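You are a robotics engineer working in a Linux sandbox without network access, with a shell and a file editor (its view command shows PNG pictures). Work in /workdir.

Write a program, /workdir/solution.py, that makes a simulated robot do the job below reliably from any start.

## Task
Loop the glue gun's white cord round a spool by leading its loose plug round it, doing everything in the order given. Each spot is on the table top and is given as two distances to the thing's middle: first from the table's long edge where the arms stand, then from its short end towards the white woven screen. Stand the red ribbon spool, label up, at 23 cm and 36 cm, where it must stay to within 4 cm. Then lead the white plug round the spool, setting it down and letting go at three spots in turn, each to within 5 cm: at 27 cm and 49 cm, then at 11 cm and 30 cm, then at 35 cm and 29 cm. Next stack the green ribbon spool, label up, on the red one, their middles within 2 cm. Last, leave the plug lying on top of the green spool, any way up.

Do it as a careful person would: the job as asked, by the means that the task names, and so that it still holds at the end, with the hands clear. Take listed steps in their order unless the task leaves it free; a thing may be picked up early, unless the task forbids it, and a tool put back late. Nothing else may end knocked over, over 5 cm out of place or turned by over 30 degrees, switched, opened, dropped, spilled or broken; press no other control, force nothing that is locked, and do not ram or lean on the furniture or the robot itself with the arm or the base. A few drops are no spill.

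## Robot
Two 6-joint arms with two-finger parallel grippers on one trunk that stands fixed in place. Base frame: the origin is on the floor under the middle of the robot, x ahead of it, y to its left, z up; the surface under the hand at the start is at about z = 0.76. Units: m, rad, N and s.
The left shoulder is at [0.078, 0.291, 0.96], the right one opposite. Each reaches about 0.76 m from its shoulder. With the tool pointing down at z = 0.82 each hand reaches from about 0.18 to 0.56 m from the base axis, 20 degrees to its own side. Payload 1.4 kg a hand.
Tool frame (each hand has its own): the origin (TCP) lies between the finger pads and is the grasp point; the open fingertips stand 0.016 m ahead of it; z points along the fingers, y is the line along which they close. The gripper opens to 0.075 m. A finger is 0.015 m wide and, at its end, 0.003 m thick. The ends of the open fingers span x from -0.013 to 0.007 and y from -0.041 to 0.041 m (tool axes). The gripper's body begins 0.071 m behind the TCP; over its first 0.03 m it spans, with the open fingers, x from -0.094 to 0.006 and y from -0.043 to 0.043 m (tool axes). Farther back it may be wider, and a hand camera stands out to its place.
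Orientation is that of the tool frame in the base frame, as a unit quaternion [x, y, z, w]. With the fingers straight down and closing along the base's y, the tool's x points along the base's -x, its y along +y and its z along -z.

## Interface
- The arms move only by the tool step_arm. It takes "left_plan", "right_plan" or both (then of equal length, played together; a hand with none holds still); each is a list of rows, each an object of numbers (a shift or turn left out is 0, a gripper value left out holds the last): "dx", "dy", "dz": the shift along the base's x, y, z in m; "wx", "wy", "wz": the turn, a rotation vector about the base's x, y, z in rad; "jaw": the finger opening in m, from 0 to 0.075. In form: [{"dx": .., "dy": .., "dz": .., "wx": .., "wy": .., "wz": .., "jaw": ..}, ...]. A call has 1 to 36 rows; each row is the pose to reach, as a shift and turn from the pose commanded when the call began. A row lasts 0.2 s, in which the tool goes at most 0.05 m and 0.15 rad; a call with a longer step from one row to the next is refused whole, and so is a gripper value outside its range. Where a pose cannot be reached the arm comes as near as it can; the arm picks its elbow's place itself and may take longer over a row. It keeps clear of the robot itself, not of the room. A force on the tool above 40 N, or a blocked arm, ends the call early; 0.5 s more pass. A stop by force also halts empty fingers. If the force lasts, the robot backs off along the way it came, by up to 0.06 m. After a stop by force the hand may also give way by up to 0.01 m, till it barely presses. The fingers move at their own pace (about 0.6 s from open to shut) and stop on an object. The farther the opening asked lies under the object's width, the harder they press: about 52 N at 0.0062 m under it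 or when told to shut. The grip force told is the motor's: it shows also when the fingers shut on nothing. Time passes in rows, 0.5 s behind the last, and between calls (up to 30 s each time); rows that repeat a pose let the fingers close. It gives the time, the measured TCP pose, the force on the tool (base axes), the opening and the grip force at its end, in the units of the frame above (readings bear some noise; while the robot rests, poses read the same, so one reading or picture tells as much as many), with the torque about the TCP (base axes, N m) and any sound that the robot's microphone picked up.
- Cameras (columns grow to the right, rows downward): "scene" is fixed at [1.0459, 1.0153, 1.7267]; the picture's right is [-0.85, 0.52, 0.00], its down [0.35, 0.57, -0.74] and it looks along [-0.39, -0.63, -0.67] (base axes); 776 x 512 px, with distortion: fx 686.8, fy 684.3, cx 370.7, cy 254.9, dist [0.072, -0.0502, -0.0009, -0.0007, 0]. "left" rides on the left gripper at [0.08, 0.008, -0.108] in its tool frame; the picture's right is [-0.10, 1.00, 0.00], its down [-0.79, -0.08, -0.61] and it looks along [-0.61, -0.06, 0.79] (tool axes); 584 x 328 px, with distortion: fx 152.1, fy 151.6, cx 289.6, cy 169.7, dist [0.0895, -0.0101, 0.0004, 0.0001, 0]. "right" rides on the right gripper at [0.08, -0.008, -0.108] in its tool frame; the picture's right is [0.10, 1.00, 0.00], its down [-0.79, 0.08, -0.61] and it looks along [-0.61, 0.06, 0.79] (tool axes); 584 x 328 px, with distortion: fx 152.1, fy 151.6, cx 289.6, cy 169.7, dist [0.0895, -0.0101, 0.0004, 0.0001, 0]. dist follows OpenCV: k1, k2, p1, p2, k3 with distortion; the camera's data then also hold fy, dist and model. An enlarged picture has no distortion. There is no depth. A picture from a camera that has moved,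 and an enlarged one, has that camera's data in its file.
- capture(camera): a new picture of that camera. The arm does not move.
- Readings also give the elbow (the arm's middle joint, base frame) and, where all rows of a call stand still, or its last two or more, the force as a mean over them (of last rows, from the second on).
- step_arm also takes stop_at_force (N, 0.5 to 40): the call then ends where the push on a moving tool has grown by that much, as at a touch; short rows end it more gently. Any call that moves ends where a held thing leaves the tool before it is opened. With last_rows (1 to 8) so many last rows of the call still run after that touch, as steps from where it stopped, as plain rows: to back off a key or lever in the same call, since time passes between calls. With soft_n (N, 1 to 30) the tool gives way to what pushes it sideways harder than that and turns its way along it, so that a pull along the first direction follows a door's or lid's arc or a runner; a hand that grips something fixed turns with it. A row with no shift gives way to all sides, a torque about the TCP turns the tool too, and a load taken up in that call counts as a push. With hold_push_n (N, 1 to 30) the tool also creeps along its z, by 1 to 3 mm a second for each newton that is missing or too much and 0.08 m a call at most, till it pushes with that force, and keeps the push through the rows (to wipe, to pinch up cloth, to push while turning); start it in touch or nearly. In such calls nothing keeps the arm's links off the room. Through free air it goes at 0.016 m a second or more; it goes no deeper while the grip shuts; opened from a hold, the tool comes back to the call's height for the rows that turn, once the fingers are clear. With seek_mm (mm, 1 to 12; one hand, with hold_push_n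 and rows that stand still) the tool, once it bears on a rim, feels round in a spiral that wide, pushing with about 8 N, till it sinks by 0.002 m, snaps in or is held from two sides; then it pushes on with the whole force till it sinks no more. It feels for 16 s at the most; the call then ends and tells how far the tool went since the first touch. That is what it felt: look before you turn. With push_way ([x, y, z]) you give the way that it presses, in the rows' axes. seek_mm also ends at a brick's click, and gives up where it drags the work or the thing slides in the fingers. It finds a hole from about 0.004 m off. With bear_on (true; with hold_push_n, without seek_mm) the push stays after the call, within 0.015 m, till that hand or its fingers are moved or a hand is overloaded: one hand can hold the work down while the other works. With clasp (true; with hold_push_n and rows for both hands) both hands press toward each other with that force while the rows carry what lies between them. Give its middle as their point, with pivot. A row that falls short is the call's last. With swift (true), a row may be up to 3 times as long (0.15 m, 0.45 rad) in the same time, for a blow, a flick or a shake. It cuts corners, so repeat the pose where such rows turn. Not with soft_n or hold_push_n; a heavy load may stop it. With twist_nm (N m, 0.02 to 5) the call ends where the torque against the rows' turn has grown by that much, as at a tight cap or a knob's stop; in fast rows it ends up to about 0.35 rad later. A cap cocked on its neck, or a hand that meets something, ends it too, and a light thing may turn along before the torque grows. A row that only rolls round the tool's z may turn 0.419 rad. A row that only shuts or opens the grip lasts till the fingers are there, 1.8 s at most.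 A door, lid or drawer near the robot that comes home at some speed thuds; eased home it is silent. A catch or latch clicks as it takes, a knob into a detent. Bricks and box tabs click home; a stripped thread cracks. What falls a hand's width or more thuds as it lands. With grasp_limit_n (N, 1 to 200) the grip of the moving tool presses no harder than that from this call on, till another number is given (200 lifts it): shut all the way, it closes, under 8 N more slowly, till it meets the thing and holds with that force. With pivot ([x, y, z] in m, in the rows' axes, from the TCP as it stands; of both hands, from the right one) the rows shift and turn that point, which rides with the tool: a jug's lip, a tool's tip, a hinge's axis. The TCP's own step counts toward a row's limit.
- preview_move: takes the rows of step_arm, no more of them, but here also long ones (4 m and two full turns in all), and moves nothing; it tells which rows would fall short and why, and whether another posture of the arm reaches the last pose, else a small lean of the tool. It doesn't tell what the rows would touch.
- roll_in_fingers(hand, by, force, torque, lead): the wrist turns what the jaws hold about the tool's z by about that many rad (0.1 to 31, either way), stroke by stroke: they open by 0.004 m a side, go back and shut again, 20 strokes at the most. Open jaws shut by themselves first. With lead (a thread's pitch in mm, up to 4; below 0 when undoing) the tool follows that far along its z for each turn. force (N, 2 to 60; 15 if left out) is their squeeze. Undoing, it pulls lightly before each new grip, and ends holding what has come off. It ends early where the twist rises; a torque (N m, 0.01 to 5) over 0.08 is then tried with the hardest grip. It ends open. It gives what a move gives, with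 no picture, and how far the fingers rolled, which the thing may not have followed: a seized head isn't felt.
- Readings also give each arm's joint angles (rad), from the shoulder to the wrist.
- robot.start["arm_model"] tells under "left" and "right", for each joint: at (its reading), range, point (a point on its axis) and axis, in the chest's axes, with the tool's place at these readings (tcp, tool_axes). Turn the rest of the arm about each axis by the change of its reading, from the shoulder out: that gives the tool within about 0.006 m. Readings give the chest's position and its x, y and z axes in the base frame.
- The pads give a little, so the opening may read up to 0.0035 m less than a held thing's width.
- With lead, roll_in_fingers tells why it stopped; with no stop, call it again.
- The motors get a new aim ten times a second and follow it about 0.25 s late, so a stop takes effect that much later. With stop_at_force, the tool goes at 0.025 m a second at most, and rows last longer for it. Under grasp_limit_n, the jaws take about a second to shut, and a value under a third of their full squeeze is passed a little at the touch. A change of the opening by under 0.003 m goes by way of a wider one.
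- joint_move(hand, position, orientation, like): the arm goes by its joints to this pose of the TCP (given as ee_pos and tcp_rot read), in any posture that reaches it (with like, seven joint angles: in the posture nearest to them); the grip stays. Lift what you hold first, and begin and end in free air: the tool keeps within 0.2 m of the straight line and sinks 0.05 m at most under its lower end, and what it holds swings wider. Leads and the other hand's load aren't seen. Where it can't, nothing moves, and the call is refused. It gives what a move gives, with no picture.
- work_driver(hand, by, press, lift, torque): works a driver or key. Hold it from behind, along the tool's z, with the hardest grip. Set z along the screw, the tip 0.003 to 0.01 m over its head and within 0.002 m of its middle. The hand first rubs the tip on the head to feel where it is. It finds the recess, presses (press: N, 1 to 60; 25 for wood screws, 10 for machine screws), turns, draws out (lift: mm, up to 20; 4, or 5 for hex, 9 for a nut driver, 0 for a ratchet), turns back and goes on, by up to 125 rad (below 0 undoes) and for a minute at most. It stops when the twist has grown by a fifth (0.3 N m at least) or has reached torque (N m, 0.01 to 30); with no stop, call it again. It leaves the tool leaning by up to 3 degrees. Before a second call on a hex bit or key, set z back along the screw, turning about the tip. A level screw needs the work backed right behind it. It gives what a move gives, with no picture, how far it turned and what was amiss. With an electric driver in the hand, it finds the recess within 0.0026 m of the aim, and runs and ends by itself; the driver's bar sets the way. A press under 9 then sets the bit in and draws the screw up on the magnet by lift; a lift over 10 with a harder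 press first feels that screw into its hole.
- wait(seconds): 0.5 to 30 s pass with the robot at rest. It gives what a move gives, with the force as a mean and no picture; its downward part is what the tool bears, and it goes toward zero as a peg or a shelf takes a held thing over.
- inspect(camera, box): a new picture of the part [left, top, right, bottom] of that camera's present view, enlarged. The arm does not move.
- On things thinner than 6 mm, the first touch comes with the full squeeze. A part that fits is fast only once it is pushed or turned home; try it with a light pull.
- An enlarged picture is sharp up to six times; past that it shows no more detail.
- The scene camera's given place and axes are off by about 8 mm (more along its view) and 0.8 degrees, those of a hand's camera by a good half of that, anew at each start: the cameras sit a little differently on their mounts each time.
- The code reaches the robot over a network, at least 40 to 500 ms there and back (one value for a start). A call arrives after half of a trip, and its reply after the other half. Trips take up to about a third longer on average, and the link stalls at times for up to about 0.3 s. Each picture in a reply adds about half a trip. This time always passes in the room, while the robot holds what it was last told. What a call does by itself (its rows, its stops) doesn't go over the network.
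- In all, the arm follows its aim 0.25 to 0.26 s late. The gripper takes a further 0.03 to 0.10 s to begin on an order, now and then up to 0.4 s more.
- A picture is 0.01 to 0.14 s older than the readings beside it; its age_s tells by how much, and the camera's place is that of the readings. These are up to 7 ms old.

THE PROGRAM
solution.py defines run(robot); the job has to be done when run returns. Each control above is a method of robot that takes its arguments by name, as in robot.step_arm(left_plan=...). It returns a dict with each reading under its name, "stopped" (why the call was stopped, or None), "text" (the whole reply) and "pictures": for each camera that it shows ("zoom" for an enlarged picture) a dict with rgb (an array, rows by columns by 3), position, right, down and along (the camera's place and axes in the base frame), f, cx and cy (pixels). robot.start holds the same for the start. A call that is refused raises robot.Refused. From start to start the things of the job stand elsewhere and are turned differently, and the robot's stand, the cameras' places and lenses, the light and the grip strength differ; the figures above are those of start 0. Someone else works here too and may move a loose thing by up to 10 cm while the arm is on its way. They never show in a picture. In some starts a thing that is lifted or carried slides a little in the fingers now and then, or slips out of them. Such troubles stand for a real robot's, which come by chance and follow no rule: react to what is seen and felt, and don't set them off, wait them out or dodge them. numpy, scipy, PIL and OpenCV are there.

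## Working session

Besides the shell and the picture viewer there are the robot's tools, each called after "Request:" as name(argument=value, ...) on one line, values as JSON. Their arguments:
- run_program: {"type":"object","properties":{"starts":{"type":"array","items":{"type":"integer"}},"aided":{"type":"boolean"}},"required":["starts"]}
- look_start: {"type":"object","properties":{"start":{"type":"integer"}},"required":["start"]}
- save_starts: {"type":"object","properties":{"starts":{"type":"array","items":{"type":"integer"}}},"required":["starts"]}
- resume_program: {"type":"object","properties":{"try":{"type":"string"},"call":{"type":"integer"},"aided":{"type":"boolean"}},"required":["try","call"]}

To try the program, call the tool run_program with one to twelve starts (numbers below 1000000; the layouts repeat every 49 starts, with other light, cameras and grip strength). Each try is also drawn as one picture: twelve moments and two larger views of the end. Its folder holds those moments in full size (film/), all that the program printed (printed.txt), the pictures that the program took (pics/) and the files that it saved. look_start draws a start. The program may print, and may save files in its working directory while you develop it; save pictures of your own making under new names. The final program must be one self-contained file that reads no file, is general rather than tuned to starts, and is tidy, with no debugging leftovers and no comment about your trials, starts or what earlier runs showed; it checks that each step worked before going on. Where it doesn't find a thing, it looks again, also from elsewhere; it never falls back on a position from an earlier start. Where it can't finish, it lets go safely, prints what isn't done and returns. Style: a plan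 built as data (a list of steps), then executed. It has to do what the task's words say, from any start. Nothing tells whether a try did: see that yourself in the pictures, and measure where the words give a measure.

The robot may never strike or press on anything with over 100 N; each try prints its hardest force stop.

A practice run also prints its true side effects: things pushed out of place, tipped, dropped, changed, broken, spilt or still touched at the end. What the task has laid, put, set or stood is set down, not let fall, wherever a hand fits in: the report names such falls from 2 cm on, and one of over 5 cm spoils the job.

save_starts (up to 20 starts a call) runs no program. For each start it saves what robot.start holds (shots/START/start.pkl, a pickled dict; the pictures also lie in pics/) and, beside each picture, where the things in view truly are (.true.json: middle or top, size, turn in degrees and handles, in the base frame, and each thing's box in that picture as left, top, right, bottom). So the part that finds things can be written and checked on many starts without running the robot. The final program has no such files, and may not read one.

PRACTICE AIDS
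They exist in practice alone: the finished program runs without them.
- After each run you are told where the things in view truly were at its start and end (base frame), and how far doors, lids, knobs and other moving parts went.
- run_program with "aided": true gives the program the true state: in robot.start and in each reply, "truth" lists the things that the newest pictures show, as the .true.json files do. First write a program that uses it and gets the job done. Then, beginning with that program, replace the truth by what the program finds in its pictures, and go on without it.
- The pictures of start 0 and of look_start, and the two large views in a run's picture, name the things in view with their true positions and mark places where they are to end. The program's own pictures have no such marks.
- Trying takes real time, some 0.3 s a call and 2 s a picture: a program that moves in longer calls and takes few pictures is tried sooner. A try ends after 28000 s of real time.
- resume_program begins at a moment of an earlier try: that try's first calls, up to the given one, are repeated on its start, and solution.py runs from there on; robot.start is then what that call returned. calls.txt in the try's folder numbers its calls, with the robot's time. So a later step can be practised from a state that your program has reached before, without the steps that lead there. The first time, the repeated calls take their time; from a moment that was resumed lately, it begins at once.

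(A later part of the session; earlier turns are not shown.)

```bash
cd /workdir; sed -n 420,860p solution.py
```

```text
        found = cv2.remap(self.soft if soft else self.sharp, pixels, None, cv2.INTER_LINEAR)
        score = (found * self.factors(angle) * weights).sum((1, 2))
        place, way, faces = MARKS
        back = np.swapaxes(rot, 1, 2)
        facing = np.einsum("nk,mfk->nmf", (unit(self.eye - centre)[:, None] @ rot)[:, 0], faces).min(-1)
        pixels, angle = self.lines(centre[:, None] + place @ back, way @ back)
        found = cv2.remap(self.shade, pixels, None, cv2.INTER_LINEAR)
        crease = 0.037 * np.clip(facing / 0.3 - 0.5, 0, 1) * (1 + (found[..., :2] * self.factors(angle)[..., :2]).sum(-1))
        face = 0.058 * np.clip(facing / 0.7 - 0.4, 0, 1) * found[..., 2]
        return score + np.where(way.any(1), crease, face).sum(-1)

    def scan(self, centre, rots, within):
        """For each orientation, the best score of the outline alone and its place within a distance of centre."""
        reach = round(within / self.STEP / 2)
        layers = np.moveaxis(self.sharp @ (self.factors(np.float32(np.arange(24) * np.pi / 12)) * BODY_WEIGHTS).T, 2, 0)
        layers = np.array([blur(ndimage.maximum_filter(layer, 3), 1.0)[::2, ::2] for layer in layers])
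        windows = np.lib.stride_tricks.sliding_window_view(layers, (2 * reach + 1,) * 2, (1, 2))
        pixels, angle, weights = self.outline(centre + np.zeros((len(rots), 1)), rots)
        cols, rows = np.moveaxis(np.clip((pixels / 2).round().astype(int) - reach, 0, windows.shape[1] - 1), 2, 0)
        found, step = [], 2 * np.linalg.norm(centre - self.eye) / self.focal
        for kind, row, col, share, rot in zip((angle * 12 / np.pi).round().astype(int) % 24, rows, cols, weights[..., 0], rots):
            score = np.tensordot(share.astype(np.float32), windows[kind, row, col], 1)
            down, right = np.array(np.unravel_index(score.argmax(), score.shape)) - reach
            found.append(Plug(score.max(), centre + step * (right * self.axes[0] + down * self.axes[1]), rot))
        return found


def refine_plug(edges, plug, level, stages):
    """Improve a pose of the plug by ever finer random trials; poses in which it rests on the level are favoured."""
    def score(centres, rots, soft=False):
        lifted = centres[:, 2] - level - plug_extent(rots, -UP)
        strain = (rots[:, 2, 1] / 0.6) ** 2 + (1 - rots[:, 2, 2]) ** 2 + np.minimum((lifted / 0.011) ** 2, 8)
        return edges.match(centres, rots, soft) - 0.02 * strain

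    _, centre, rot = plug
    spread = np.array([0.0012, 0.0012, min(0.055 * edges.focal * edges.STEP, 0.01), 0.17, 0.17, 0.17])
    for stage in stages:
        steps = np.random.default_rng(stage).standard_normal((80, 6)) * spread * 0.92 ** stage
        frame = np.array([*edges.axes[:2], unit(centre - edges.eye)])
        scores = score(centre + steps[:, :3] @ frame, Rotation.from_rotvec(steps[:, 3:]).as_matrix() @ rot, stage < 6)
        step = steps[np.argsort(-scores)[:6]].mean(0)
        centre, rot = centre + step[:3] @ frame, Rotation.from_rotvec(step[3:]).as_matrix() @ rot
    return Plug(score(centre[None], rot[None])[0], centre, rot)


def best_apart(plugs, count):
    """The best of these poses, leaving out those that are much like a better one."""
    kept = []
    for plug in sorted(plugs, key=lambda plug: -plug.score):
        if len(kept) < count and all(gap(plug.centre, o.centre) > 0.01 or np.trace(plug.rot.T @ o.rot) < 2.65 for o in kept):
            kept.append(plug)
    return kept


def find_plug(view, guess, within, level):
    """The likeliest poses of a plug that rests on a level within a distance of the guess."""
    angles = grid(np.arange(0, 360, 12), (-50, -20, 0, 20, 45), (0, -20, 20, -45, 45, -65, 65, -90, 90, -125, 125, 180))
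    rots = Rotation.from_euler("ZXY", np.transpose(angles), degrees=True).as_matrix()
    doubt, centre = np.array([within / 2, within / 2, 0.008]), guess
    for within, rots, sizes in ((within, rots[::3], [1.0]), (0.012, rots, [0.9, 1.0, 1.1])):
        centre = view.nearest(centre, at_height(guess, level + 0.026), doubt)
        edges = EdgeMap(view, centre, within + 0.055)
        starts = [plug for size in sizes for plug in edges.scan(edges.eye + (centre - edges.eye) / size, rots, within)]
        if len(sizes) == 1:
            starts = [plug._replace(centre=view.nearest(plug.centre, at_height(guess, level + 0.026), doubt)) for plug in starts]
        found = best_apart([refine_plug(edges, plug, level, range(0, 10, 2)) for plug in best_apart(starts, 16)], 4)
        centre = found[0].centre
    found = best_apart([refine_plug(edges, plug, level, range(2, 18)) for plug in found], 4)
    twins = [found[0]._replace(rot=found[0].rot @ twin) for twin in Rotation.create_group("O").as_matrix()]
    twins = best_apart([refine_plug(edges, plug, level, (5, 8, 11)) for plug in twins], 3)
    found += [refine_plug(edges, plug, level, range(2, 18)) for plug in twins]
    return best_apart(found, 3)


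def track_plug(view, plug, within, level):
    """The pose of a plug that is turned about as given and lies within a distance of the given place."""
    edges = EdgeMap(view, plug.centre, within + 0.055)
    rots = Rotation.from_rotvec(0.17 * np.r_[np.zeros((1, 3)), np.eye(3), -np.eye(3)]).as_matrix() @ plug.rot
    starts = [start for size in (0.9, 1.0, 1.1) for start in edges.scan(edges.eye + (plug.centre - edges.eye) / size, rots, within)]
    return best_apart([refine_plug(edges, start, level, range(4, 18)) for start in best_apart(starts, 4)], 1)[0]


def agreed_plug(views, found, level):
    """The pose that suits two views best, given the poses found in each; None if they agree on none.

    Its score is the lower, the farther the lines of sight cross from where a plug on this level would be.
    """
    pairs = [(plug, track_plug(views[1], plug, 0.03, level)) for plug in found[0]]
    pairs += [(track_plug(views[0], plug, 0.03, level), plug) for plug in found[1]]
    pairs = [(a, b) for a, b in pairs if min(a.score, b.score) > PLUG_FAINT and angle_between(a.rot, b.rot) < 0.5]
    pair = max(pairs, key=lambda pair: pair[0].score + pair[1].score, default=None)
    if pair is None or pair[0].score + pair[1].score < 2 * PLUG_SURE:
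        return None
    scores, centres, rots = map(np.array, zip(*pair))
    rot = Rotation.from_matrix(rots).mean(scores).as_matrix()
    eyes = np.array([view.position for view in views])
    sights = centres - eyes
    crossing = eyes + sights * np.linalg.lstsq(sights.T * [1, -1], eyes[1] - eyes[0], rcond=None)[0][:, None]
    resting, seen = level + plug_extent(rot, -UP), np.array([crossing[:, 2].mean(), centres[:, 2].mean()])
    height = resting if (abs(seen - resting) < 0.016).any() else np.median([resting, *seen])
    score = scores.mean() - 10 * max(abs(seen[0] - resting) - 0.015, 0.0)
    centre = (eyes + sights * (height - eyes[:, 2:]) / sights[:, 2:]).mean(0)
    return Plug(score, centre, rot) if score > PLUG_FAINT else None


# ---------------------------------------------------------------- moving

ROW_KEYS = ("dx", "dy", "dz", "wx", "wy", "wz")
HAND_BALLS = np.array([(0, 0, 0), (-0.015, 0, -0.04), (-0.07, 0, -0.08), (-0.015, 0, -0.08), (-0.044, 0, -0.12),
                       (0.04, 0, -0.11), (0.08, 0, -0.108)])
BALLS = np.array([0.03, 0.045, 0.08, 0.065, 0.045, 0.02, 0.025, 0.045, 0.05, 0.04, 0.04])


def outside(a, b):
    """Distance from a corner-shaped solid, given the distances beyond its two faces; negative inside it."""
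    return np.hypot(np.maximum(a, 0), np.maximum(b, 0)) + np.minimum(np.maximum(a, b), 0)


def tool_rotation(bearing, pitch, yaw, roll):
    """Tool orientation from the arm's bearing and its wrist angles; all zero is fingers down, camera behind."""
    bearing, pitch, yaw, roll = np.broadcast_arrays(bearing, pitch, yaw, roll)
    lean = Rotation.from_euler("ZYX", np.stack([bearing, -pitch, yaw], -1).reshape(-1, 3)).as_matrix()
    return (lean @ np.diag([-1.0, 1.0, -1.0]) @ turn_z(roll.ravel() * 1.0)).reshape(roll.shape + (3, 3))


def hand_outline(opening):
    """Points on the outside of the fingers, the gripper's body and the camera, in the tool frame."""
    fingers = [(x, side * (opening / 2 + thick), z) for side in (-1, 1)
               for z, thick, xs in ((0.016, 0.003, (-0.013, 0.007)), (-0.01, 0.007, (-0.025, 0.007)),
                                    (-0.04, 0.016, (-0.05, -0.02, 0.007)), (-0.065, 0.026, (-0.06, -0.03, 0.007)))
               for x in xs]
    body = [(x, y, z) for x, z in ((-0.094, -0.065), (-0.094, -0.1), (-0.085, -0.14), (0.007, -0.071))
            for y in np.linspace(-0.06, 0.06, 5)]
    camera = [np.array([0.08, 0.0, -0.108]) + d for d in np.r_[np.eye(3), -np.eye(3)] * [0.017, 0.025, 0.017]]
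    return np.array(fingers + body + camera + [(0.04, 0.0, -0.11)])


def hand_solids(opening):
    """Convex solids that cover the fingers and the gripper's body, in the tool frame."""
    cuts = ((0.017, 0.004, -0.007), (-0.004, 0.008, -0.017), (-0.03, 0.02, -0.035), (-0.052, 0.03, -0.06), (-0.071, 0.03, -0.09))
    solids = [[(x, y, z) for x in (-0.094, 0.008) for y in (-0.062, 0.062) for z in (-0.06, -0.1)]]
    for side in (-1, 1):
        for pair in zip(cuts, cuts[1:]):
            solids.append([(x, side * (opening / 2 + y), z) for z, thick, back in pair
                           for x in (back, 0.008) for y in (-0.001, thick)])
    return np.array(solids)


class Reach:
    """Closed-form kinematics of one arm, from the robot's own description of it."""

    def __init__(self, model, chest):
        joints = [0, 1, 3, 4, 5, 6]
        points, axes = np.array(model["point"])[joints] + chest, np.array(model["axis"])[joints]
        tcp, rot = np.array(model["tcp"]) + chest, np.array(model["tool_axes"]).T
        wrist = points[5] + axes[5] * ((points[4] - points[5]) @ axes[5])
        self.base = at_height(points[0], points[1, 2])
        self.stand_off = gap(points[1], self.base)
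        self.links = np.linalg.norm(np.diff([*points[1:4], wrist], axis=0), axis=1)
        self.wrist = rot.T @ (wrist - tcp)
        ranges = np.array(model["range"])[joints[1:]]
        self.limits = ranges + (self.joints(tcp, rot)[0] - np.array(model["at"])[joints[1:]])[:, None]
        self.limits[3:] = np.diff(ranges[3:]) / 2 * [-1, 1]

    def wrist_angles(self, pos, rot):
        """Bearing, pitch, yaw and roll, as tool_rotation takes them."""
        z, x = rot[..., 2], rot[..., 0]
        out = unit((pos + rot @ self.wrist - self.base) * FLAT)
        pitch = np.arctan2((z * out).sum(-1), -z[..., 2])
        yaw = np.arcsin(np.clip((z * np.cross(UP, out)).sum(-1), -1, 1))
        back = -out * np.cos(pitch)[..., None] - UP * np.sin(pitch)[..., None]
        roll = np.arctan2((np.cross(back, x) * z).sum(-1), (back * x).sum(-1))
        return np.stack([heading(out), pitch, yaw, roll], -1)

    def joints(self, pos, rot):
        """Shoulder, elbow and the three wrist joints for tool poses, and the span from shoulder to wrist."""
        _, pitch, yaw, roll = np.moveaxis(self.wrist_angles(pos, rot), -1, 0)
        upper, fore, link = self.links
        wrist = pos + rot @ self.wrist
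        out = gap(wrist, self.base) - self.stand_off - link * np.sin(pitch)
        rise = wrist[..., 2] - self.base[2] + link * np.cos(pitch)
        span = np.hypot(out, rise)
        bend = np.arccos(np.clip((span ** 2 - upper ** 2 - fore ** 2) / (2 * upper * fore), -1, 1))
        shoulder = np.arctan2(out, rise) - np.arctan2(fore * np.sin(bend), upper + fore * np.cos(bend))
        return np.stack([shoulder, bend, np.pi - pitch - shoulder - bend, yaw, roll], -1), span

    def spare(self, pos, rot):
        """Reach left over at these tool poses; negative where a pose is out of reach or near a joint's end."""
        q, span = self.joints(pos, rot)
        free = ((q > self.limits[:, 0] + 0.08) & (q < self.limits[:, 1] - 0.08)).all(-1)
        free &= (abs(q[..., 3]) < 0.9) & (span > 0.15)
        return np.where(free, self.links[:2].sum() - span, -1.0)

    def ease(self, pos, rot, spare):
        """These poses, changed as far as the arm's length, its wrist and the robot's body demand."""
        for _ in range(8):
            q, span = self.joints(pos, rot)
            bearing, pitch, yaw, roll = self.wrist_angles(pos, rot).T
            pos = pos + np.outer(np.maximum(0.008 - self.room(pos, rot), 0.0), [0.7, 0.0, 0.3])
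            pos = pos - np.maximum(span - self.links[:2].sum() + spare, 0.0)[:, None] * turn_z(bearing)[..., 0]
            pitch = pitch + 0.6 * np.clip(q[:, 2] - self.limits[2, 1] + 0.08, 0.0, 0.3)
            rot = tool_rotation(bearing, pitch, np.clip(yaw, -0.95, 0.95), np.clip(roll, *self.limits[4] * 0.97))
        return pos, rot

    def between(self, pos, rot, step):
        """Poses a row apart on the way from the first of these through the others, turning by the wrist's own angles."""
        places = np.c_[pos, self.wrist_angles(pos, rot)]
        fine = tool_rotation(*np.linspace(places[:-1, 3:], places[1:, 3:], 11).T)
        turns = 10 * np.arccos(np.clip(((fine[:, 1:] * fine[:, :-1]).sum((2, 3)) - 1) / 2, -1, 1)).max(1)
        counts = np.maximum(np.linalg.norm(np.diff(pos, axis=0), axis=1) / step, turns / 0.14).astype(int) + 1
        way = np.concatenate([np.linspace(a, b, count + 1)[1:] for a, b, count in zip(places, places[1:], counts)])
        return way[:, :3], tool_rotation(*way[:, 3:].T)

    def balls(self, pos, rot):
        """Centres of the balls (radii in BALLS) that cover the hand and the forearm at these poses."""
        shoulder = self.joints(pos, rot)[0][..., :1]
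        pitch = self.wrist_angles(pos, rot)[..., 1:2]
        wrist = pos + rot @ self.wrist
        out = unit((wrist - self.base) * FLAT)
        elbow = self.base + self.stand_off * out + self.links[0] * (np.sin(shoulder) * out + np.cos(shoulder) * UP)
        joint = wrist - self.links[2] * (np.sin(pitch) * out - np.cos(pitch) * UP)
        arm = np.stack([wrist, joint, 0.67 * joint + 0.33 * elbow, 0.33 * joint + 0.67 * elbow], -2)
        return np.concatenate([pos[..., None, :] + HAND_BALLS @ np.swapaxes(rot, -1, -2), arm], -2)

    def room(self, pos, rot):
        """How far the hand stays from the robot's plinth and from the foot of its own arm."""
        balls = self.balls(pos, rot)
        plinth = outside(balls[..., 0] - PLINTH_X, balls[..., 2] - PLINTH_Z)
        foot = outside(gap(balls, self.base) - 0.055, balls[..., 2] - self.base[2])
        return np.minimum((np.minimum(plinth, foot) - BALLS).min(-1), gap(pos + rot @ self.wrist, self.base) - 0.06)

    def facing(self, pos, pitch=0.0, roll=0.0):
        """The orientation that leans the fingers outwards by pitch at this place."""
        rot = tool_rotation(heading(pos - self.base), pitch, 0.0, roll)
        return tool_rotation(heading(pos + rot @ self.wrist - self.base), pitch, 0.0, roll)


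class Hand:
    """One arm with its gripper and camera."""

    def __init__(self, link, name):
        start = link.robot.start
        self.link, self.name, self.bias = link, name, np.zeros(3)
        self.reach = Reach(start["arm_model"][name], np.array(start["chest position"]))
        self.aim = self.pose()
        self.lens = View(start["pictures"][name])
        pos, rot = self.aim
        self.mount = rot.T @ (self.lens.position - pos), self.lens.axes @ rot
        self.shifts = []

    def pose(self):
        reading = self.link.reading
        return reading[f"{self.name}_ee_pos"] - self.bias, Rotation.from_quat(reading[f"{self.name}_tcp_rot"]).as_matrix()

    def correct(self, error):
        """Allow from now on for an error in the places that this hand measures."""
        self.bias, self.reach.base = self.bias + error, self.reach.base - error
        self.aim = self.aim[0] - error, self.aim[1]

    def opening(self):
        return self.link.reading[f"{self.name}_opening"]

    def send(self, rows, **options):
        """Play rows that start from the present aim; False if they were stopped or fell short."""
        reading = self.link.reading = self.link.robot.step_arm(**{f"{self.name}_plan": rows}, **options)
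        short = re.search(r"out of reach.*?row (\d+).*?short by ([\d.]+) m and ([\d.]+) rad", reading["text"])
        if short and not reading["stopped"]:
            played = np.array([[row.get(key, 0.0) for key in ROW_KEYS] for row in [{}, *rows[:int(short[1])]]])
            last, step = np.reshape([played[-1], played[-1] - played[-2]], (2, 2, 3))
            missed = np.minimum(np.float64(short.group(2, 3)) / (np.linalg.norm(step, axis=1) + 1e-9), 1.0)
            shift, turn = last - missed[:, None] * step
            self.aim = self.aim[0] + shift, Rotation.from_rotvec(turn).as_matrix() @ self.aim[1]
        elif reading["stopped"] or "out of reach" in reading["text"]:
            self.aim = self.pose()
        else:
            return True
        return False

    def way(self, poses, step, spare=0.008):
        """Places and orientations a step apart from the present aim through the poses, kept within the arm's means."""
        return self.reach.ease(*self.reach.between(*map(np.array, zip(self.aim, *poses)), step), spare)

    def follow(self, poses, step=0.015, jaw=None, spare=0.008):
        """Move through the poses, or near them; False if the move was stopped or fell short."""
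        way = zip(self.aim, *zip(*self.way(poses, step, spare)))
        way = list(zip(*self.reach.between(*map(np.array, way), 0.048)))
        way.append(way[-1])
        while way:
            batch, way = way[:36], way[36:]
            pos, rot = map(np.array, zip(*batch))
            values = np.c_[pos - self.aim[0], Rotation.from_matrix(rot @ self.aim[1].T).as_rotvec()]
            grip = {} if jaw is None else {"jaw": jaw}
            if not self.send([dict(zip(ROW_KEYS, row), **grip) for row in values.tolist()]):
                return False
            self.aim = batch[-1]
        return True

    def error(self, pos, rot):
        now_pos, now_rot = self.pose()
        return pos - now_pos, Rotation.from_matrix(rot @ now_rot.T)

    def shift(self, by, step=0.01):
        return self.follow([(self.aim[0] + by, self.aim[1])], step, spare=0.003)

    def settle(self, pos, rot, tolerance=(0.003, 0.003, 0.003), tries=4):
        """Correct the aim until the readings agree with the pose, within a tolerance along each tool axis."""
        for attempt in range(tries + 1):
            shift, turn = self.error(pos, rot)
            off = abs(shift @ rot) > tolerance
            if not off.any() and turn.magnitude() < 0.04:
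                return True
            aim = self.aim[0] + 0.8 * rot @ (shift @ rot * np.where(off, 1.0, 0.5))
            if attempt == tries or np.linalg.norm(aim - pos) > 0.025:
                return False
            self.follow([(aim, turn.as_matrix() @ self.aim[1])], 0.01, spare=0.003)

    def travel(self, pos, rot, jaw=None):
        """Go to a pose, or near it, by way of the free air over the things on the table."""
        def raised(pos, rot):
            lowest = (pos[:, None] + hand_outline(OPEN) @ np.swapaxes(rot, 1, 2))[..., 2].min(1)
            return pos + np.outer(np.maximum(TRAVEL_Z - lowest, 0.0), UP), rot

        if gap(self.aim[0], pos) > 0.04 or self.error(pos, rot)[1].magnitude() > 0.3:
            ends = raised(*map(np.array, zip(self.aim, (pos, rot))))
            over = zip(*raised(*self.reach.between(*ends, 0.04)))
            if not self.follow([next(zip(*ends)), *over], 0.046, jaw):
                return False
        return self.follow([(pos, rot)], 0.025, jaw)

    def play(self):
        """How far the joints' friction can hold the hand above its aim: the more, the farther the arm is stretched."""
        return np.interp(gap(self.aim[0], self.reach.base), (0.45, 0.72), (0.0, 0.01))

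    def touch_down(self, level, doubt, press=0.008):
        """Lower the hand towards a level until it, or what it holds, bears on something; returns the height of that."""
        self.shift(UP * min(level + doubt - self.pose()[0][2], 0.0), 0.008)
        heights = [np.inf, self.pose()[0][2]]
        for _ in range(20):
            self.shift(-0.004 * UP)
            now = self.pose()[0][2]
            if now < level - 2 * doubt or (heights[-2] - now < 0.0025 and self.aim[0][2] < now - self.play() - press):
                break
            heights.append(now)
        self.shift(UP * max(now - self.play() - 0.003 - self.aim[0][2], 0.0))
        return now

    def set_jaw(self, opening, force=None):
        return self.send([{"jaw": opening}] * 2, **({"grasp_limit_n": force} if force else {}))

    def look(self, point=None, radius=None):
        """A picture from the hand camera; enlarged round a point if one is given."""
        pos, rot = self.pose()
        if point is None:
            picture = self.link.robot.capture(camera=self.name)["pictures"][self.name]
        else:
            self.lens.position, self.lens.axes = pos + rot @ self.mount[0], self.mount[1] @ rot.T
            picture = self.link.enlarge(self.name, self.lens, point, radius)
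            if self.opening() > 0.05:
                shift = camera_shift(View(picture, -self.bias), pos, rot, self.opening())
                if shift is not None:
                    self.shifts.append(shift)
        view = View(picture, rot @ np.median(self.shifts or [np.zeros(3)], axis=0) - self.bias)
        view.hide(pos + hand_solids(self.opening()) @ rot.T)
        return view


class Link:
    """The robot and its latest readings."""

    def __init__(self, robot):
        self.robot, self.reading = robot, robot.start

    def enlarge(self, camera, lens, point, radius):
        """An enlarged picture of a ball round the point."""
        sight = unit(point - lens.position)
        side = unit(np.cross(sight, lens.axes[1]))
        pixels = lens.project(point + radius * np.array([side, -side, np.cross(sight, side), np.cross(side, sight)]))
        middle, half = pixels.mean(0), np.ptp(pixels, axis=0) / 2
        half = lens.size / 2 * np.clip((2 * half / lens.size).max(), 1 / 6, 0.9)
        middle = np.clip(middle, half, lens.size - half)
        box = np.r_[np.ceil(middle - half), np.floor(middle + half)].astype(int).tolist()
        return self.robot.inspect(camera=camera, box=box)["pictures"]["zoom"]


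# ---------------------------------------------------------------- the job

SPOOL_GRIP, SPOOL_FORCE = 0.011, 20  # how far under its top a spool is gripped, and how hard
PLUG_GRIP, PLUG_FORCE, PLUG_WIDTHS = np.array([-0.003, 0.0, 0.0]), 30, (0.018, 0.06)
STACK_Z = TABLE_Z + 2 * SPOOL_HEIGHT
Carry = namedtuple("Carry", "cost hand grasp rots")


class Unfinished(Exception):
    """A step could not be done."""


def clearance(pos, rot, obstacles):
    """Least distance from the open hand to the table and to upright cylinders, less a margin that grows behind the fingers."""
    outline = hand_outline(OPEN)
    points, behind = pos[..., None, :] + outline @ np.swapaxes(rot, -1, -2), np.maximum(-outline[:, 2], 0)
    least = points[..., 2] - TABLE_Z - 0.1 * behind
    for top, radius in obstacles:
        margin = 0.006 + np.minimum(0.3 * behind, 0.02)
        least = np.minimum(least, outside(gap(points, top) - radius, points[..., 2] - top[2]) - margin)
    return least.min(-1)


def strain(hand, pos, rot, obstacles):
    """How awkward these poses are for a hand: 0 if easy, 10 or more if it can't take them."""
    spare = hand.reach.spare(pos, rot)
    cost = np.where(spare > 0.004, 20 * np.maximum(0.03 - spare, 0), 10.0)
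    cost += 100 * np.maximum(0.002 - clearance(pos, rot, obstacles), 0)
    return cost + 100 * np.maximum(0.015 - hand.reach.room(pos, rot), 0)


def back_off(rot):
    """The way out from a grip: back along the fingers and a little upwards."""
    return 0.02 * UP - 0.035 * rot[..., 2]


class Workplace:
    """The two hands, the table's measures and what is known of the things on it."""

    def __init__(self, robot):
        self.link = Link(robot)
        self.hands = [Hand(self.link, name) for name in ("left", "right")]
        self.corner = self.table_axes = None
        self.spools, self.plug, self.failed_grasps = {}, None, []

    def mistrust(self, hand, rot):
        """A cost for orientations like those in which this hand has lately failed to grip."""
        return sum(0.7 * ((rot * old).sum((-1, -2)) > 2.8) for user, old in self.failed_grasps if user is hand)

    def spot(self, from_edge, from_end, height=0.0):
        return self.corner + np.array([from_edge, from_end]) @ self.table_axes + height * UP

    def obstacles(self, but=None):
        found = [(top, SPOOL_RADIUS) for colour, top in self.spools.items() if colour != but]
        if self.plug and but != "plug":
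            found.append((self.plug.centre + 0.015 * UP, 0.025))
        return found
```

```bash
cd /workdir; sed -n 860,1417p solution.py
```

```text
        return found

    def nearer_hand(self, point):
        return min(self.hands, key=lambda hand: gap(hand.reach.base, point))

    def park(self, hand):
        place = at_height(hand.reach.base * [1, 1.5, 1] + [0.16, 0, 0], 1.0)
        if np.linalg.norm(hand.aim[0] - place) > 0.05:
            hand.travel(place, hand.reach.facing(place, 0.2), OPEN)

    def take_turn(self, hand):
        for other in self.hands:
            if other is not hand:
                self.park(other)

    def clear_hands(self):
        """Set down and let go of whatever is still held, and take both hands out of the way."""
        for hand in self.hands:
            if PLUG_WIDTHS[0] < hand.opening() < OPEN - 0.003:
                hand.touch_down(TABLE_Z + 0.026, 0.012)
                hand.set_jaw(OPEN)
            self.park(hand)

    def overlook(self, hand, point, side=0.0):
        """Bring a hand to where its camera looks steeply down on a point that lies so far to its side."""
        pitch, roll, ahead = grid(np.arange(-0.2, 1.1, 0.1), np.arange(-1.2, 1.21, 0.3), (0.02, 0.035))
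        rots = tool_rotation(heading(point - hand.reach.base), pitch, 0.0, roll)
        pos = point - np.einsum("nij,jn->ni", rots, np.broadcast_arrays(ahead, side, 0.096))
        pos[:, 2] = np.maximum(pos[:, 2], max([TABLE_Z] + [top[2] for top, _ in self.obstacles()]) + 0.05)
        steepness = unit(pos + rots @ hand.mount[0] - point)[:, 2]
        best = np.argmin(strain(hand, pos, rots, []) - 5 * steepness + 0.4 * abs(roll) + 2 * np.maximum(-pitch, 0))
        self.take_turn(hand)
        hand.travel(pos[best], rots[best], OPEN)

    def check_cameras(self):
        """Let each hand camera see its own fingertips a few times, against different parts of the table."""
        for hand in self.hands[::-1]:
            self.take_turn(hand)
            place = np.array([0.34, hand.reach.base[1] / 2, 0.93])
            for roll in (0.0, 0.4, -0.4, 0.8, -0.8, 0.2, -0.2):
                if len(hand.shifts) < 3:
                    hand.travel(place, hand.reach.facing(place, 0.0, roll), OPEN)
                    hand.look(hand.pose()[0], 0.05)

    def measure_edge(self, hand, inward, places):
        """Find an edge from above, looking along it, then measure it with the fingers close over it."""
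        along = np.cross(UP, inward) * (1 if inward[1] else -1)
        rot = tool_rotation(heading(along), 0.0, 0.0, 0.0)
        for place in places:
            hand.travel(place, rot, OPEN)
            rough = table_edge(hand.look(), inward, place + 0.1 * along, 0.25)
            if rough is None:
                continue
            over = place - rough[1] * ((place - rough[0]) @ rough[1] - 0.04)
            hand.travel(at_height(over, TABLE_Z + 0.06), rot)
            edge = table_edge(hand.look(), inward, over + 0.03 * along, 0.14)
            if edge is not None:
                return over - edge[1] * ((over - edge[0]) @ edge[1]), edge[1]
        raise Unfinished("the table's edges were not found")

    def measure_table(self):
        hand = self.hands[0]
        self.take_turn(hand)
        places = np.array([[0.4, 0.4, 0.95], [0.34, 0.52, 0.98], [0.45, 0.3, 0.98]])
        on_end, from_end = self.measure_edge(hand, -np.eye(3)[1], places)
        places = on_end * [0, 1, 0] + np.array([[0.28, -0.33, 0.95], [0.34, -0.25, 1.0], [0.24, -0.4, 1.0]])
        on_edge, inward = self.measure_edge(hand, np.eye(3)[0], places)
        inward = unit(inward + np.cross(UP, from_end))
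        self.table_axes = np.array([inward, np.cross(inward, UP)])
        self.corner = at_height(on_edge + self.table_axes[1] * ((on_end - on_edge) @ self.table_axes[1]), TABLE_Z)


class SpoolWork(Workplace):
    """Finding and moving the spools."""

    def search_views(self):
        """Pictures of the whole work place: the fixed camera's first, then the hands' from several places."""
        yield View(self.link.robot.capture(camera="scene")["pictures"]["scene"])
        for spot in ((0.2, 0.6), (0.22, 0.3), (0.34, 0.5), (0.3, 0.15), (0.12, 0.45), (0.3, 0.75)):
            place = self.spot(*spot, 0.19)
            hand = self.nearer_hand(place)
            self.take_turn(hand)
            hand.travel(place, hand.reach.facing(place, 0.15), OPEN)
            yield hand.look()

    def search_spool(self, colour):
        """Look for a spool from one place after another, and make sure of it from close by."""
        for view in self.search_views():
            rough = spot_spool(view, colour, self.spot(0.27, 0.45, SPOOL_HEIGHT), (0.3, 0.45))
            if rough is not None:
                hand = self.nearer_hand(rough)
                self.overlook(hand, rough)
                self.spools[colour] = rough
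                if self.see_spool(hand, colour, wide=True) is not None:
                    return
        raise Unfinished(f"the {colour} spool was not found")

    def see_spool(self, hand, colour, wide=False):
        """Measure a spool with the hand camera where it stands now: the middle of its top, or None if it is lost."""
        last = self.spools.pop(colour)
        for attempt in range(wide, 2):
            guess = spot_spool(hand.look(), colour, last, 0.16) if attempt else last
            for _ in range(2):
                top = None if guess is None else measure_spool(hand.look(guess, 0.06), colour, guess)
                if top is not None and gap(top, guess) < 0.025:
                    self.spools[colour] = top
                    return top
                guess = top
        return None

    def study_spool(self, hand, colour):
        """Take a hand over a spool and measure it; search for it if it is not there."""
        for _ in range(3):
            if colour not in self.spools:
                self.search_spool(colour)
            self.overlook(hand, self.spools[colour])
            if self.see_spool(hand, colour) is not None:
                return self.spools[colour]
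        raise Unfinished(f"the {colour} spool could not be measured")

    def match_hands(self, colour):
        """Let both hands measure one spool, and take it that the truth lies between their measures."""
        for _ in range(3):
            tops = np.array([self.study_spool(hand, colour) for hand in self.hands[::-1]])
            if gap(*tops) < 0.05:
                self.spools[colour] = tops.mean(0)
                for hand, top in zip(self.hands[::-1], tops):
                    hand.correct((top - tops.mean(0)) * FLAT)
                return
        raise Unfinished("the two hands' measures do not agree")

    def plan_spool(self, colour, goal):
        """The hand and its orientations for taking the spool and for standing its top at goal, or None."""
        best = (5.0, None)
        lean, toward = np.meshgrid(np.arange(0, 0.9, 0.04), np.arange(-1.2, 1.21, 0.15), indexing="ij")
        for hand in self.hands:
            ends = []
            for top in (self.spools[colour], goal):
                rot = tool_rotation(heading(top - hand.reach.base) + toward, lean, 0.0, 0.0)
                pos = top - SPOOL_GRIP * UP + np.zeros_like(rot[..., 0])
                others = [other for other in self.obstacles(colour) if gap(other[0], top) > 0.03]
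                cost = 0.4 * abs(toward) + np.maximum(*(strain(hand, pos + z * UP, rot, others) for z in (0.0, 0.05)))
                cost += 10 * (hand.reach.spare(pos + 0.04 * UP, rot) < 0.012) + self.mistrust(hand, rot)
                ends.append((cost.min(1), rot[np.arange(len(rot)), cost.argmin(1)]))
            total = ends[0][0] + ends[1][0] + lean[:, 0] + gap(self.spools[colour], hand.reach.base)
            if total.min() < best[0]:
                best = (total.min(), (hand, ends[0][1][total.argmin()], ends[1][1][total.argmin()]))
        return best[1]

    def hover_over(self, hand, colour, rot):
        """Measure a spool from just above with the hand so turned; True if it is about where it was thought."""
        thought = self.spools[colour]
        self.take_turn(hand)
        hand.travel(thought + 0.05 * UP, rot, OPEN)
        top = self.see_spool(hand, colour)
        return top is not None and gap(top, thought) < 0.04

    def take_spool(self, hand, colour, rot):
        """Try to grip a spool, and keep in mind how that went; True if the hand holds it."""
        held = self.hover_over(hand, colour, rot) and self.grip_spool(hand, colour, rot)
        self.failed_grasps = [] if held else self.failed_grasps + [(hand, rot)]
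        return held

    def grip_spool(self, hand, colour, rot):
        """Centre the open fingers over the spool, lower them round it and shut them; True if they hold it."""
        planned = top = self.spools[colour]
        if hand.reach.spare(top + np.outer([-SPOOL_GRIP, 0.03], UP), np.array([rot, rot])).min() < 0.01:
            return False
        for _ in range(5):
            hover = top + 0.028 * UP
            if np.linalg.norm(hover - hand.pose()[0]) > 0.012:
                hand.follow([(hover, rot)], 0.015)
            hand.settle(hover, rot, (0.004, 0.0008, 0.005))
            top = self.see_spool(hand, colour)
            if top is None or gap(top, planned) > 0.03:
                return False
            off = (top - hand.pose()[0]) * FLAT @ rot
            if abs(off[1]) < 0.0013 and abs(off[0]) < 0.005:
                break
        if abs(off[1]) > 0.0025 or abs(off[0]) > 0.008:
            return False
        grip = top - SPOOL_GRIP * UP
        hand.shift((grip - hand.pose()[0]) * UP, 0.008)
        for _ in range(3):
            short = (grip - hand.pose()[0])[2]
            if short > -0.003 or hand.aim[0][2] < grip[2] - 0.018:
                break
            hand.shift(short * UP)
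        if hand.pose()[0][2] < grip[2] + 0.008:
            if hand.set_jaw(0.0, SPOOL_FORCE) and hand.opening() > 2 * SPOOL_RADIUS - 0.006:
                return True
            hand.set_jaw(OPEN)
        hand.follow([(top + 0.05 * UP, rot)], 0.015)
        return False

    def carry_spool(self, hand, colour, goal, put, base=None):
        """Carry the gripped spool no higher than need be and stand it with its top at goal.

        A spool that it is to stand on is looked at on the way; if that has moved, this one is stood beside it.
        """
        start, (pos, rot) = self.spools[colour], hand.pose()
        held = rot.T @ (start - pos)
        passed = [top[2] for top, radius in self.obstacles(colour) if gap_to_way(top, start, goal) < radius + 0.055]
        lift = max(start[2], goal[2], *np.add(passed, SPOOL_HEIGHT)) + (0.036 if passed else 0.02) - start[2] + pos[2]
        hand.follow([(at_height(pos, lift), hand.aim[1])], 0.015)
        if base and gap(start, goal) > 0.12:
            beside = goal + 0.1 * put[:, 1] * np.sign((start - goal) @ put[:, 1]) - 0.04 * put[:, 0]
            if hand.follow([(at_height(beside, lift), put)], 0.02):
                top = self.see_spool(hand, base)
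                if top is None or gap(top, goal) > 0.03:
                    goal = start
        end = goal - put @ held
        if hand.opening() > SPOOL_RADIUS:
            hand.follow([(at_height(end, lift), put)], 0.02)
        if hand.opening() > SPOOL_RADIUS:
            hand.settle(at_height(end, lift), put, (0.003, 0.003, 0.01))
            hand.touch_down(end[2], 0.009)
        hand.set_jaw(OPEN)
        pos, rot = hand.pose()
        self.spools[colour] = at_height(pos + rot @ held, goal[2])
        hand.follow([(hand.aim[0] + 0.075 * UP, hand.aim[1])], 0.012)
        return self.see_spool(hand, colour)

    def stand_spool(self, colour, spot, tolerance):
        """Move a spool until it is seen to stand at a spot; from one hand to the other if neither reaches both ends."""
        goal = self.spot(*spot, SPOOL_HEIGHT)
        for _ in range(8):
            if colour not in self.spools:
                self.search_spool(colour)
            if gap(self.spools[colour], goal) < tolerance and abs(self.spools[colour] - goal)[2] < SPOOL_HEIGHT / 2:
                return gap(self.spools[colour], goal)
            relays = [self.spot(a, b, SPOOL_HEIGHT) for a in (0.2, 0.12) for b in (0.36, 0.26, 0.46)]
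            free = [relay for relay in relays if all(gap(relay, top) > 0.09 for top, _ in self.obstacles())]
            plans = ((target, self.plan_spool(colour, target)) for target in [goal] + free)
            target, plan = next((pair for pair in plans if pair[1]), (None, None))
            if plan is None:
                raise Unfinished(f"the {colour} spool is out of reach")
            hand, take, put = plan
            if self.take_spool(hand, colour, take):
                self.carry_spool(hand, colour, target, put)
        raise Unfinished(f"the {colour} spool would not stand in its place")

    def stack_offset(self, hand):
        """From the green spool's middle to the red one's under it, seen aslant; None if they don't show so stacked."""
        for back in (0.06, 0.1):
            if "green" not in self.spools or self.spools["green"][2] < STACK_Z - 0.02:
                return None
            top = self.spools["green"]
            place = top + 0.05 * UP - back * unit((top - hand.reach.base) * FLAT)
            self.take_turn(hand)
            hand.travel(place, hand.reach.facing(place, 0.3), OPEN)
            if self.see_spool(hand, "green") is not None:
                foot = self.spools["green"] - (2 * SPOOL_HEIGHT - 0.003) * UP
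                found = measure_foot(hand.look(foot + 0.02 * UP, 0.07), "red", foot)
                if found is not None and gap(found, foot) < 0.04:
                    self.spools["red"] = self.spools["green"] + found - foot - SPOOL_HEIGHT * UP
                    return found - foot
        return None

    def stack_spools(self, spot, aside):
        """Stand the green spool on the red one at its spot, until they are seen to be so."""
        hand = self.hands[0]
        for attempt in range(7):
            offset = self.stack_offset(hand)
            if offset is not None and gap(self.spools["red"], self.spot(*spot)) < 0.032:
                if gap(offset, 0.0) < (0.011 if attempt < 3 else 0.016):
                    return gap(offset, 0.0)
                plan = self.plan_spool("green", self.spools["green"] + offset)
                if plan and self.take_spool(plan[0], "green", plan[1]):
                    self.carry_spool(plan[0], "green", self.spools["green"] + offset, plan[1])
                continue
            self.stand_spool("green", aside, 0.12)
            self.study_spool(hand, "red")
            self.stand_spool("red", spot, 0.015)
            plan = self.plan_spool("green", self.spools["red"] + SPOOL_HEIGHT * UP)
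            if plan is None:
                self.stand_spool("green", aside, 0.03)
            elif self.hover_over(plan[0], "red", plan[2]) and self.take_spool(plan[0], "green", plan[1]):
                base = "red" if attempt < 3 else None
                self.carry_spool(plan[0], "green", self.spools["red"] + SPOOL_HEIGHT * UP, plan[2], base)
< truncated lines 281-311 >
...in agreed if plug and not any(
                gap(plug.centre, top) < SPOOL_RADIUS and plug.centre[2] < top[2] - 0.02 for top in self.spools.values())]
            if agreed:
                self.plug, self.plug_seen_by = max(agreed, key=lambda plug: plug.score), hand
            if agreed or max(plugs[0].score for _, plugs in found) < PLUG_CLEAR:
                break
        return bool(agreed)

    def search_plug(self, hand=None):
        """Look for the plug where it was last, then over the table outwards from there."""
        last = self.plug.centre if self.plug else self.spot(0.4, 0.48, 0.025)
        if self.plug and self.locate_plug(hand or self.nearer_hand(last), last, 0.05):
            return
        spots = [self.spot(a, b, 0.025) for a, b in zip(*grid(np.arange(0.06, 0.55, 0.12), np.arange(0.06, 0.85, 0.12)))]
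        tops = [top + 0.025 * UP for top in self.spools.values()]
        for spot in sorted([at_height(last, TABLE_Z + 0.025)] + spots + tops, key=lambda spot: gap(spot, last)):
            if self.locate_plug(self.nearer_hand(spot), spot, 0.08):
                return
        raise Unfinished("the plug was not found")

    def find_things(self):
        self.search_spool("green")
        self.search_spool("red")
        self.search_plug()
        self.plug_start, self.plug_seen_by = self.plug.centre, None

    def plug_grip(self):
        """The point at which to grip the plug as it lies, and the level direction in which the fingers close."""
        _, centre, rot = self.plug
        side = unit(np.cross(UP, rot[:, 1]) if abs(rot[2, 1]) < 0.7 else max(rot.T[::2], key=lambda a: -abs(a[2])) * FLAT)
        middle = centre + side * (plug_extent(rot, side) - plug_extent(rot, -side)) / 2
        return middle + UP * np.clip(0.028 - plug_extent(rot, -UP), 0.0, 0.012), side

    def plug_way(self, places):
        """The grip's places for carrying the plug: up from where it lies, then a little above each of these."""
        grip = self.plug_grip()[0]
        first = at_height(grip, max(places[0][2], self.plug_level()))
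        return np.array([first, *places]) + (grip[2] - self.plug_level() + 0.018) * UP

    def plan_carry(self, hand, places, turns):
        """The best grasp and orientations for carrying the plug over these places, turning it as told."""
        (grip, side), way, obstacles = self.plug_grip(), self.plug_way(places), self.obstacles("plug")
        flip, lean = grid([0, np.pi], np.arange(-1.2, 1.21, 0.1))
        square = tool_rotation(heading(side) + np.pi / 2 + flip, 0, 0, 0)
        square = Rotation.from_rotvec(np.outer(lean, side)).as_matrix() @ square
        twist, tip = grid(np.arange(-0.5, 0.51, 0.1), np.arange(-0.8, 0.81, 0.1))
        skews = Rotation.from_rotvec(np.outer(twist, UP) + np.outer(tip, np.cross(side, UP)))
        grasps = skews.as_matrix()[None] @ square[:, None]
        pos = grip - grasps @ PLUG_GRIP + max(TABLE_Z - self.plug_level(), 0.0) * UP
        take = np.maximum(*(strain(hand, pos + part * back_off(grasps), grasps, obstacles) for part in (0.0, 0.8)))
        take += skews.magnitude() + 2 * np.maximum(skews.magnitude() - 0.3, 0) + self.mistrust(hand, grasps)

        extra = np.arange(-2.4, 2.41, 0.15)
        angles = np.r_[0.0, turns] + np.outer(extra, np.linspace(0, 1, len(way) + 1)[1:])
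        rots = turn_z(angles)[None] @ square[:, None, None]
        strains = strain(hand, way - rots @ PLUG_GRIP, rots, obstacles)
        put = strains[..., -1] + 0.1 * np.minimum(strains[..., :-1], 3).sum(-1) + 0.8 * extra ** 2
        rolls = hand.reach.wrist_angles(way - rots @ PLUG_GRIP, rots)[..., 3]
        put += np.where((abs(np.diff(rolls)) < 2.5).all(-1), 0.0, np.inf)
        jump = abs(hand.reach.wrist_angles(pos, grasps)[..., 3, None] - rolls[:, None, :, 0]) > 2.5
        total = np.where(jump, np.inf, take[:, :, None] + put[:, None] + 0.4 * abs(lean)[:, None, None])
        i, j, k = np.unravel_index(total.argmin(), total.shape)
        return Carry(total.min(), hand, grasps[i, j], rots[i, k])

    def choose_carry(self, places, turns):
        """The easiest carry by either hand, planned on that hand's own measure of the plug."""
        if self.plug_seen_by is None:
            self.search_plug()
        carries = [self.plan_carry(hand, places, turns) for hand in self.hands]
        for carry in sorted(carries, key=lambda carry: carry.cost + 0.2 * (carry.hand is not self.plug_seen_by)):
            if carry.hand is not self.plug_seen_by:
                self.search_plug(carry.hand)
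                carry = self.plan_carry(carry.hand, places, turns)
            if carry.cost < 10:
                return carry
        raise Unfinished("the plug is out of reach")

    def follow_plug(self, hand, within, doubt):
        """Renew the plug's place from where the hand stands now; True if it shows there, lying as before."""
        view = hand.look(self.plug.centre, within + 0.035)
        plug = track_plug(view, self.plug, within, self.plug_level())
        if plug.score < PLUG_FAINT / 2 or angle_between(plug.rot, self.plug.rot) > min(0.15 + 3 * plug.score, 0.6):
            return False
        self.plug = self.plug._replace(centre=view.nearest(plug.centre, self.plug.centre, np.array(doubt), 0.007))
        return True

    def grip_plug(self, hand, rot):
        """Bring the fingers round the plug's body, feel for the table beside it and shut them; True if they hold it."""
        def hover(distance):
            grip = self.plug_grip()[0] - rot @ PLUG_GRIP
            return at_height(grip, max(grip[2], level - tips + 0.001)) + distance * back_off(rot)

        planned, level, self.plug_seen_by = self.plug.centre, self.plug_level(), None
        tips = (hand_outline(OPEN) @ rot.T)[:, 2].min()
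        self.take_turn(hand)
        hand.travel(hover(1.5), rot, OPEN)
        seen = self.follow_plug(hand, 0.04, (0.011, 0.011, 0.013))
        self.second_look = not self.second_look and (not seen or gap(self.plug.centre, planned) > 0.035)
        if self.second_look:
            return False
        hand.follow([(hover(0.8), rot)], spare=0.003)
        hand.settle(hover(0.8), rot, (0.005, 0.004, 0.006), 3)
        if level < TABLE_Z + 0.015:
            level = np.clip((TABLE_Z + self.plug_level()) / 2, TABLE_Z - 0.01, TABLE_Z + 0.01)
            hand.shift(at_height(hover(0.0), level + 0.018 - tips) - hand.pose()[0])
            level = min(hand.touch_down(level + 0.005 - tips, 0.012, 0.014) + tips, TABLE_Z + 0.024)
        self.plug = self.plug._replace(centre=self.plug.centre + (level - 0.002 - self.plug_level()) * UP)
        self.follow_plug(hand, 0.025, (0.008, 0.008, 0.004))
        hand.shift(hover(0.0) - hand.pose()[0])
        hand.settle(hover(0.0), rot, (0.003, 0.004, 0.003), 3)
        shut = hand.set_jaw(0.0, PLUG_FORCE)
        if shut and PLUG_WIDTHS[0] < hand.opening() < PLUG_WIDTHS[1]:
            return True
        self.failed_grasps.append((hand, rot))
        self.let_go(hand)
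        return False

    def let_go(self, hand):
        """Open the fingers slowly, so that the plug settles between them, and draw them back."""
        if hand.opening() > PLUG_WIDTHS[0]:
            hand.send([{"jaw": opening} for opening in np.repeat(np.arange(hand.opening() + 0.004, OPEN, 0.004), 2).tolist() + [OPEN]])
        hand.set_jaw(OPEN)
        hand.follow([(hand.aim[0] + 1.7 * back_off(hand.aim[1]), hand.aim[1])])

    def pass_over(self, hand, pose):
        """Take the hand that holds the plug to a pose, rising on the way as far as it must to miss the spools."""
        (pos, rot), rises = hand.way([pose], 0.02), np.arange(0, 0.1, 0.005)
        free = clearance(pos + rises[:, None, None] * UP, rot, self.obstacles("plug")) > 0.002
        hand.follow(list(zip(pos + np.outer(ndimage.maximum_filter1d(rises[free.argmax(0)], 3), UP), rot)), 0.025)

    def carry_plug(self, carry, places, relative=False):
        """Carry the plug over these places and set it down at the last; returns how many of them it got to.

        Relative places were measured together with the plug, and are corrected as its place is.
        """
        hand, planned, reached = carry.hand, self.plug.centre, -1
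        if not self.grip_plug(hand, carry.grasp):
            return 0
        way = self.plug_way(places) + relative * (self.plug.centre - planned) * FLAT
        hand.shift((0.02 + 3 * hand.play()) * UP)
        for pose in zip(way - carry.rots @ PLUG_GRIP + np.outer(np.arange(len(way)) == 0, 3 * hand.play() * UP), carry.rots):
            self.pass_over(hand, pose)
            if hand.opening() < PLUG_WIDTHS[0]:
                self.plug = self.plug._replace(centre=at_height(hand.pose()[0], TABLE_Z + 0.025))
                break
            reached += 1
        else:
            self.failed_grasps = []
            hand.settle(*pose, (0.004, 0.004, 0.01), 2)
            hand.touch_down(pose[0][2] - 0.018, 0.01)
            self.plug = self.plug._replace(centre=at_height(hand.pose()[0], places[-1][2] + 0.025))
        self.let_go(hand)
        return max(reached, 0)

    def lead_plug(self, spot, route):
        """Lead the plug along a route (spots, heights and turns in degrees) until it is seen lying at the spot."""
        goal = self.spot(*spot)
        places, turns = [self.spot(*row[:3]) for row in route], np.radians([row[3] for row in route])
        for attempt in range(12):
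            carry = self.choose_carry(places, turns)
            done = self.carry_plug(carry, places)
            self.search_plug(carry.hand)
            miss = (goal - self.plug.centre) * FLAT
            if done < len(places):
                places, turns = places[done:], turns[done:] - np.r_[0, turns][done]
            elif gap(miss, 0.0) < min(0.022 + 0.003 * attempt, 0.04) and self.plug_level() < TABLE_Z + 0.02:
                if self.easy_heading is None:
                    self.easy_heading = heading(self.plug.rot[:, 1]) - 0.35
                return gap(miss, 0.0)
            else:
                lift = (0.06 if gap_to_way(self.spools["red"], self.plug.centre, goal) < 0.07 else 0.0) * UP
                places, turns = [goal + 0.03 * unit(miss) + lift, goal + 0.012 * unit(miss)], np.zeros(2)
        raise Unfinished("the plug would not stay at its spot")

    def plug_on_top(self, within):
        top = self.spools["green"]
        return gap(self.plug.centre, top) < within and self.plug.centre[2] > top[2] - 0.012

    def plug_stays(self, hand, within):
        """True if the plug is seen well on the green spool or, where it can't be made out, hides much of its label."""
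        found = self.locate_plug(hand, self.plug.centre, 0.04)
        top = self.see_spool(hand, "green")
        if top is None:
            top = self.study_spool(hand, "green")
        return self.plug_on_top(within) if found else label_hidden(hand.look(top, 0.06), "green", top) > 0.25

    def lay_plug(self, spot, aside, rest):
        """Lay the plug on the stack, after drawing slack into the cord, until it is seen to stay there."""
        for attempt in range(8):
            if self.plug_seen_by is None:
                self.search_plug()
            top = self.spools["green"]
            pull = unit((self.plug_start - top) * FLAT)
            turn = np.clip(wrap(self.easy_heading - heading(self.plug.rot[:, 1])), -0.8, 0.8) if attempt == 0 else 0.0
            # Let go, the plug yields to the cord's pull and, if it stands upright on its pins, tips towards its sleeve.
            tipping = (self.plug.rot[2, 2] > 0.7) * np.interp(self.plug.rot[2, 1], (-0.45, -0.1), (-0.5, 1.0))
            sway = pull + tipping * unit(turn_z(turn) @ self.plug.rot[:, 1] * FLAT)
            route = np.array([(self.plug.centre - top) * FLAT + 0.07 * UP, 0.1 * UP - 0.08 * pull, 0.01 * UP - 0.007 * sway, -0.007 * sway])
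            carry = self.choose_carry(top + route, [0.0, turn, turn, turn])
            on_top = self.plug_on_top(0.06)
            if on_top or self.hover_over(carry.hand, "green", carry.rots[-1]):
                self.carry_plug(carry, self.spools["green"] + route, on_top)
            self.study_spool(carry.hand, "green")
            offset = self.stack_offset(carry.hand)
            if offset is None or gap(offset, 0.0) > 0.017 or gap(self.spools["red"], self.spot(*spot)) > 0.036:
                self.search_plug()
                if gap(self.plug.centre, [self.spot(*spot), *self.spools.values()]).min() < 0.085:
                    self.lead_plug(rest, [(*rest, 0.1, 0), (*rest, 0.0, 0)])
                self.stack_spools(spot, aside)
            elif self.plug_stays(carry.hand, min(0.026 + 0.002 * attempt, 0.032)):
                return
        raise Unfinished("the plug would not stay on the green spool")


# Spots: from the table's long edge and from its short end. Routes add the plug's height and its turn in degrees.
# The springy cord would push the light spool off its spot, so the routes round it lift the cord clear of it.
RED_SPOT, HANDOVER_SPOT, ASIDE_SPOT = (0.23, 0.36), (0.16, 0.4), (0.24, 0.08)
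PLUG_SPOTS = [(0.27, 0.49), (0.11, 0.30), (0.35, 0.29)]
PLAN = [
    ("check how the hand cameras sit", Job.check_cameras, {}),
    ("measure the table", Job.measure_table, {}),
    ("find the spools and the plug", Job.find_things, {}),
    ("stand the green spool between the hands", Job.stand_spool, dict(colour="green", spot=HANDOVER_SPOT, tolerance=0.04)),
    ("match the hands' measures", Job.match_hands, dict(colour="green")),
    ("stand the green spool out of the cord's way", Job.stand_spool, dict(colour="green", spot=ASIDE_SPOT, tolerance=0.04)),
    ("stand the red spool at its spot", Job.stand_spool, dict(colour="red", spot=RED_SPOT, tolerance=0.012)),
    ("lead the plug to the first spot", Job.lead_plug, dict(spot=PLUG_SPOTS[0], route=[
        (0.31, 0.5, 0.01, 0), (0.2, 0.51, 0.01, -5), (0.26, 0.495, 0.0, -15)])),
    ("lead the plug to the second spot", Job.lead_plug, dict(spot=PLUG_SPOTS[1], route=[
        (0.13, 0.45, 0.16, -10), (0.06, 0.28, 0.14, -25), (0.105, 0.295, 0.11, -25), (0.107, 0.3, 0.0, -25)])),
    ("lead the plug to the third spot", Job.lead_plug, dict(spot=PLUG_SPOTS[2], route=[
        (0.11, 0.28, 0.18, 0), (0.23, 0.21, 0.16, -5), (0.365, 0.27, 0.1, -10), (0.353, 0.287, 0.0, -10)])),
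    ("stack the green spool on the red one", Job.stack_spools, dict(spot=RED_SPOT, aside=ASIDE_SPOT)),
    ("lay the plug on the green spool", Job.lay_plug, dict(spot=RED_SPOT, aside=ASIDE_SPOT, rest=PLUG_SPOTS[2])),
]


def run(robot):
    job = Job(robot)
    for done, (name, step, details) in enumerate(PLAN):
        try:
            miss = step(job, **details)
        except (Unfinished, robot.Refused) as trouble:
            print(f"Stopped: {trouble}. Not done: {'; '.join(left for left, _, _ in PLAN[done:])}.")
            break
        print(f"Done: {name}." if miss is None else f"Done: {name}, seen {100 * miss:.1f} cm off.")
    job.clear_hands()
```

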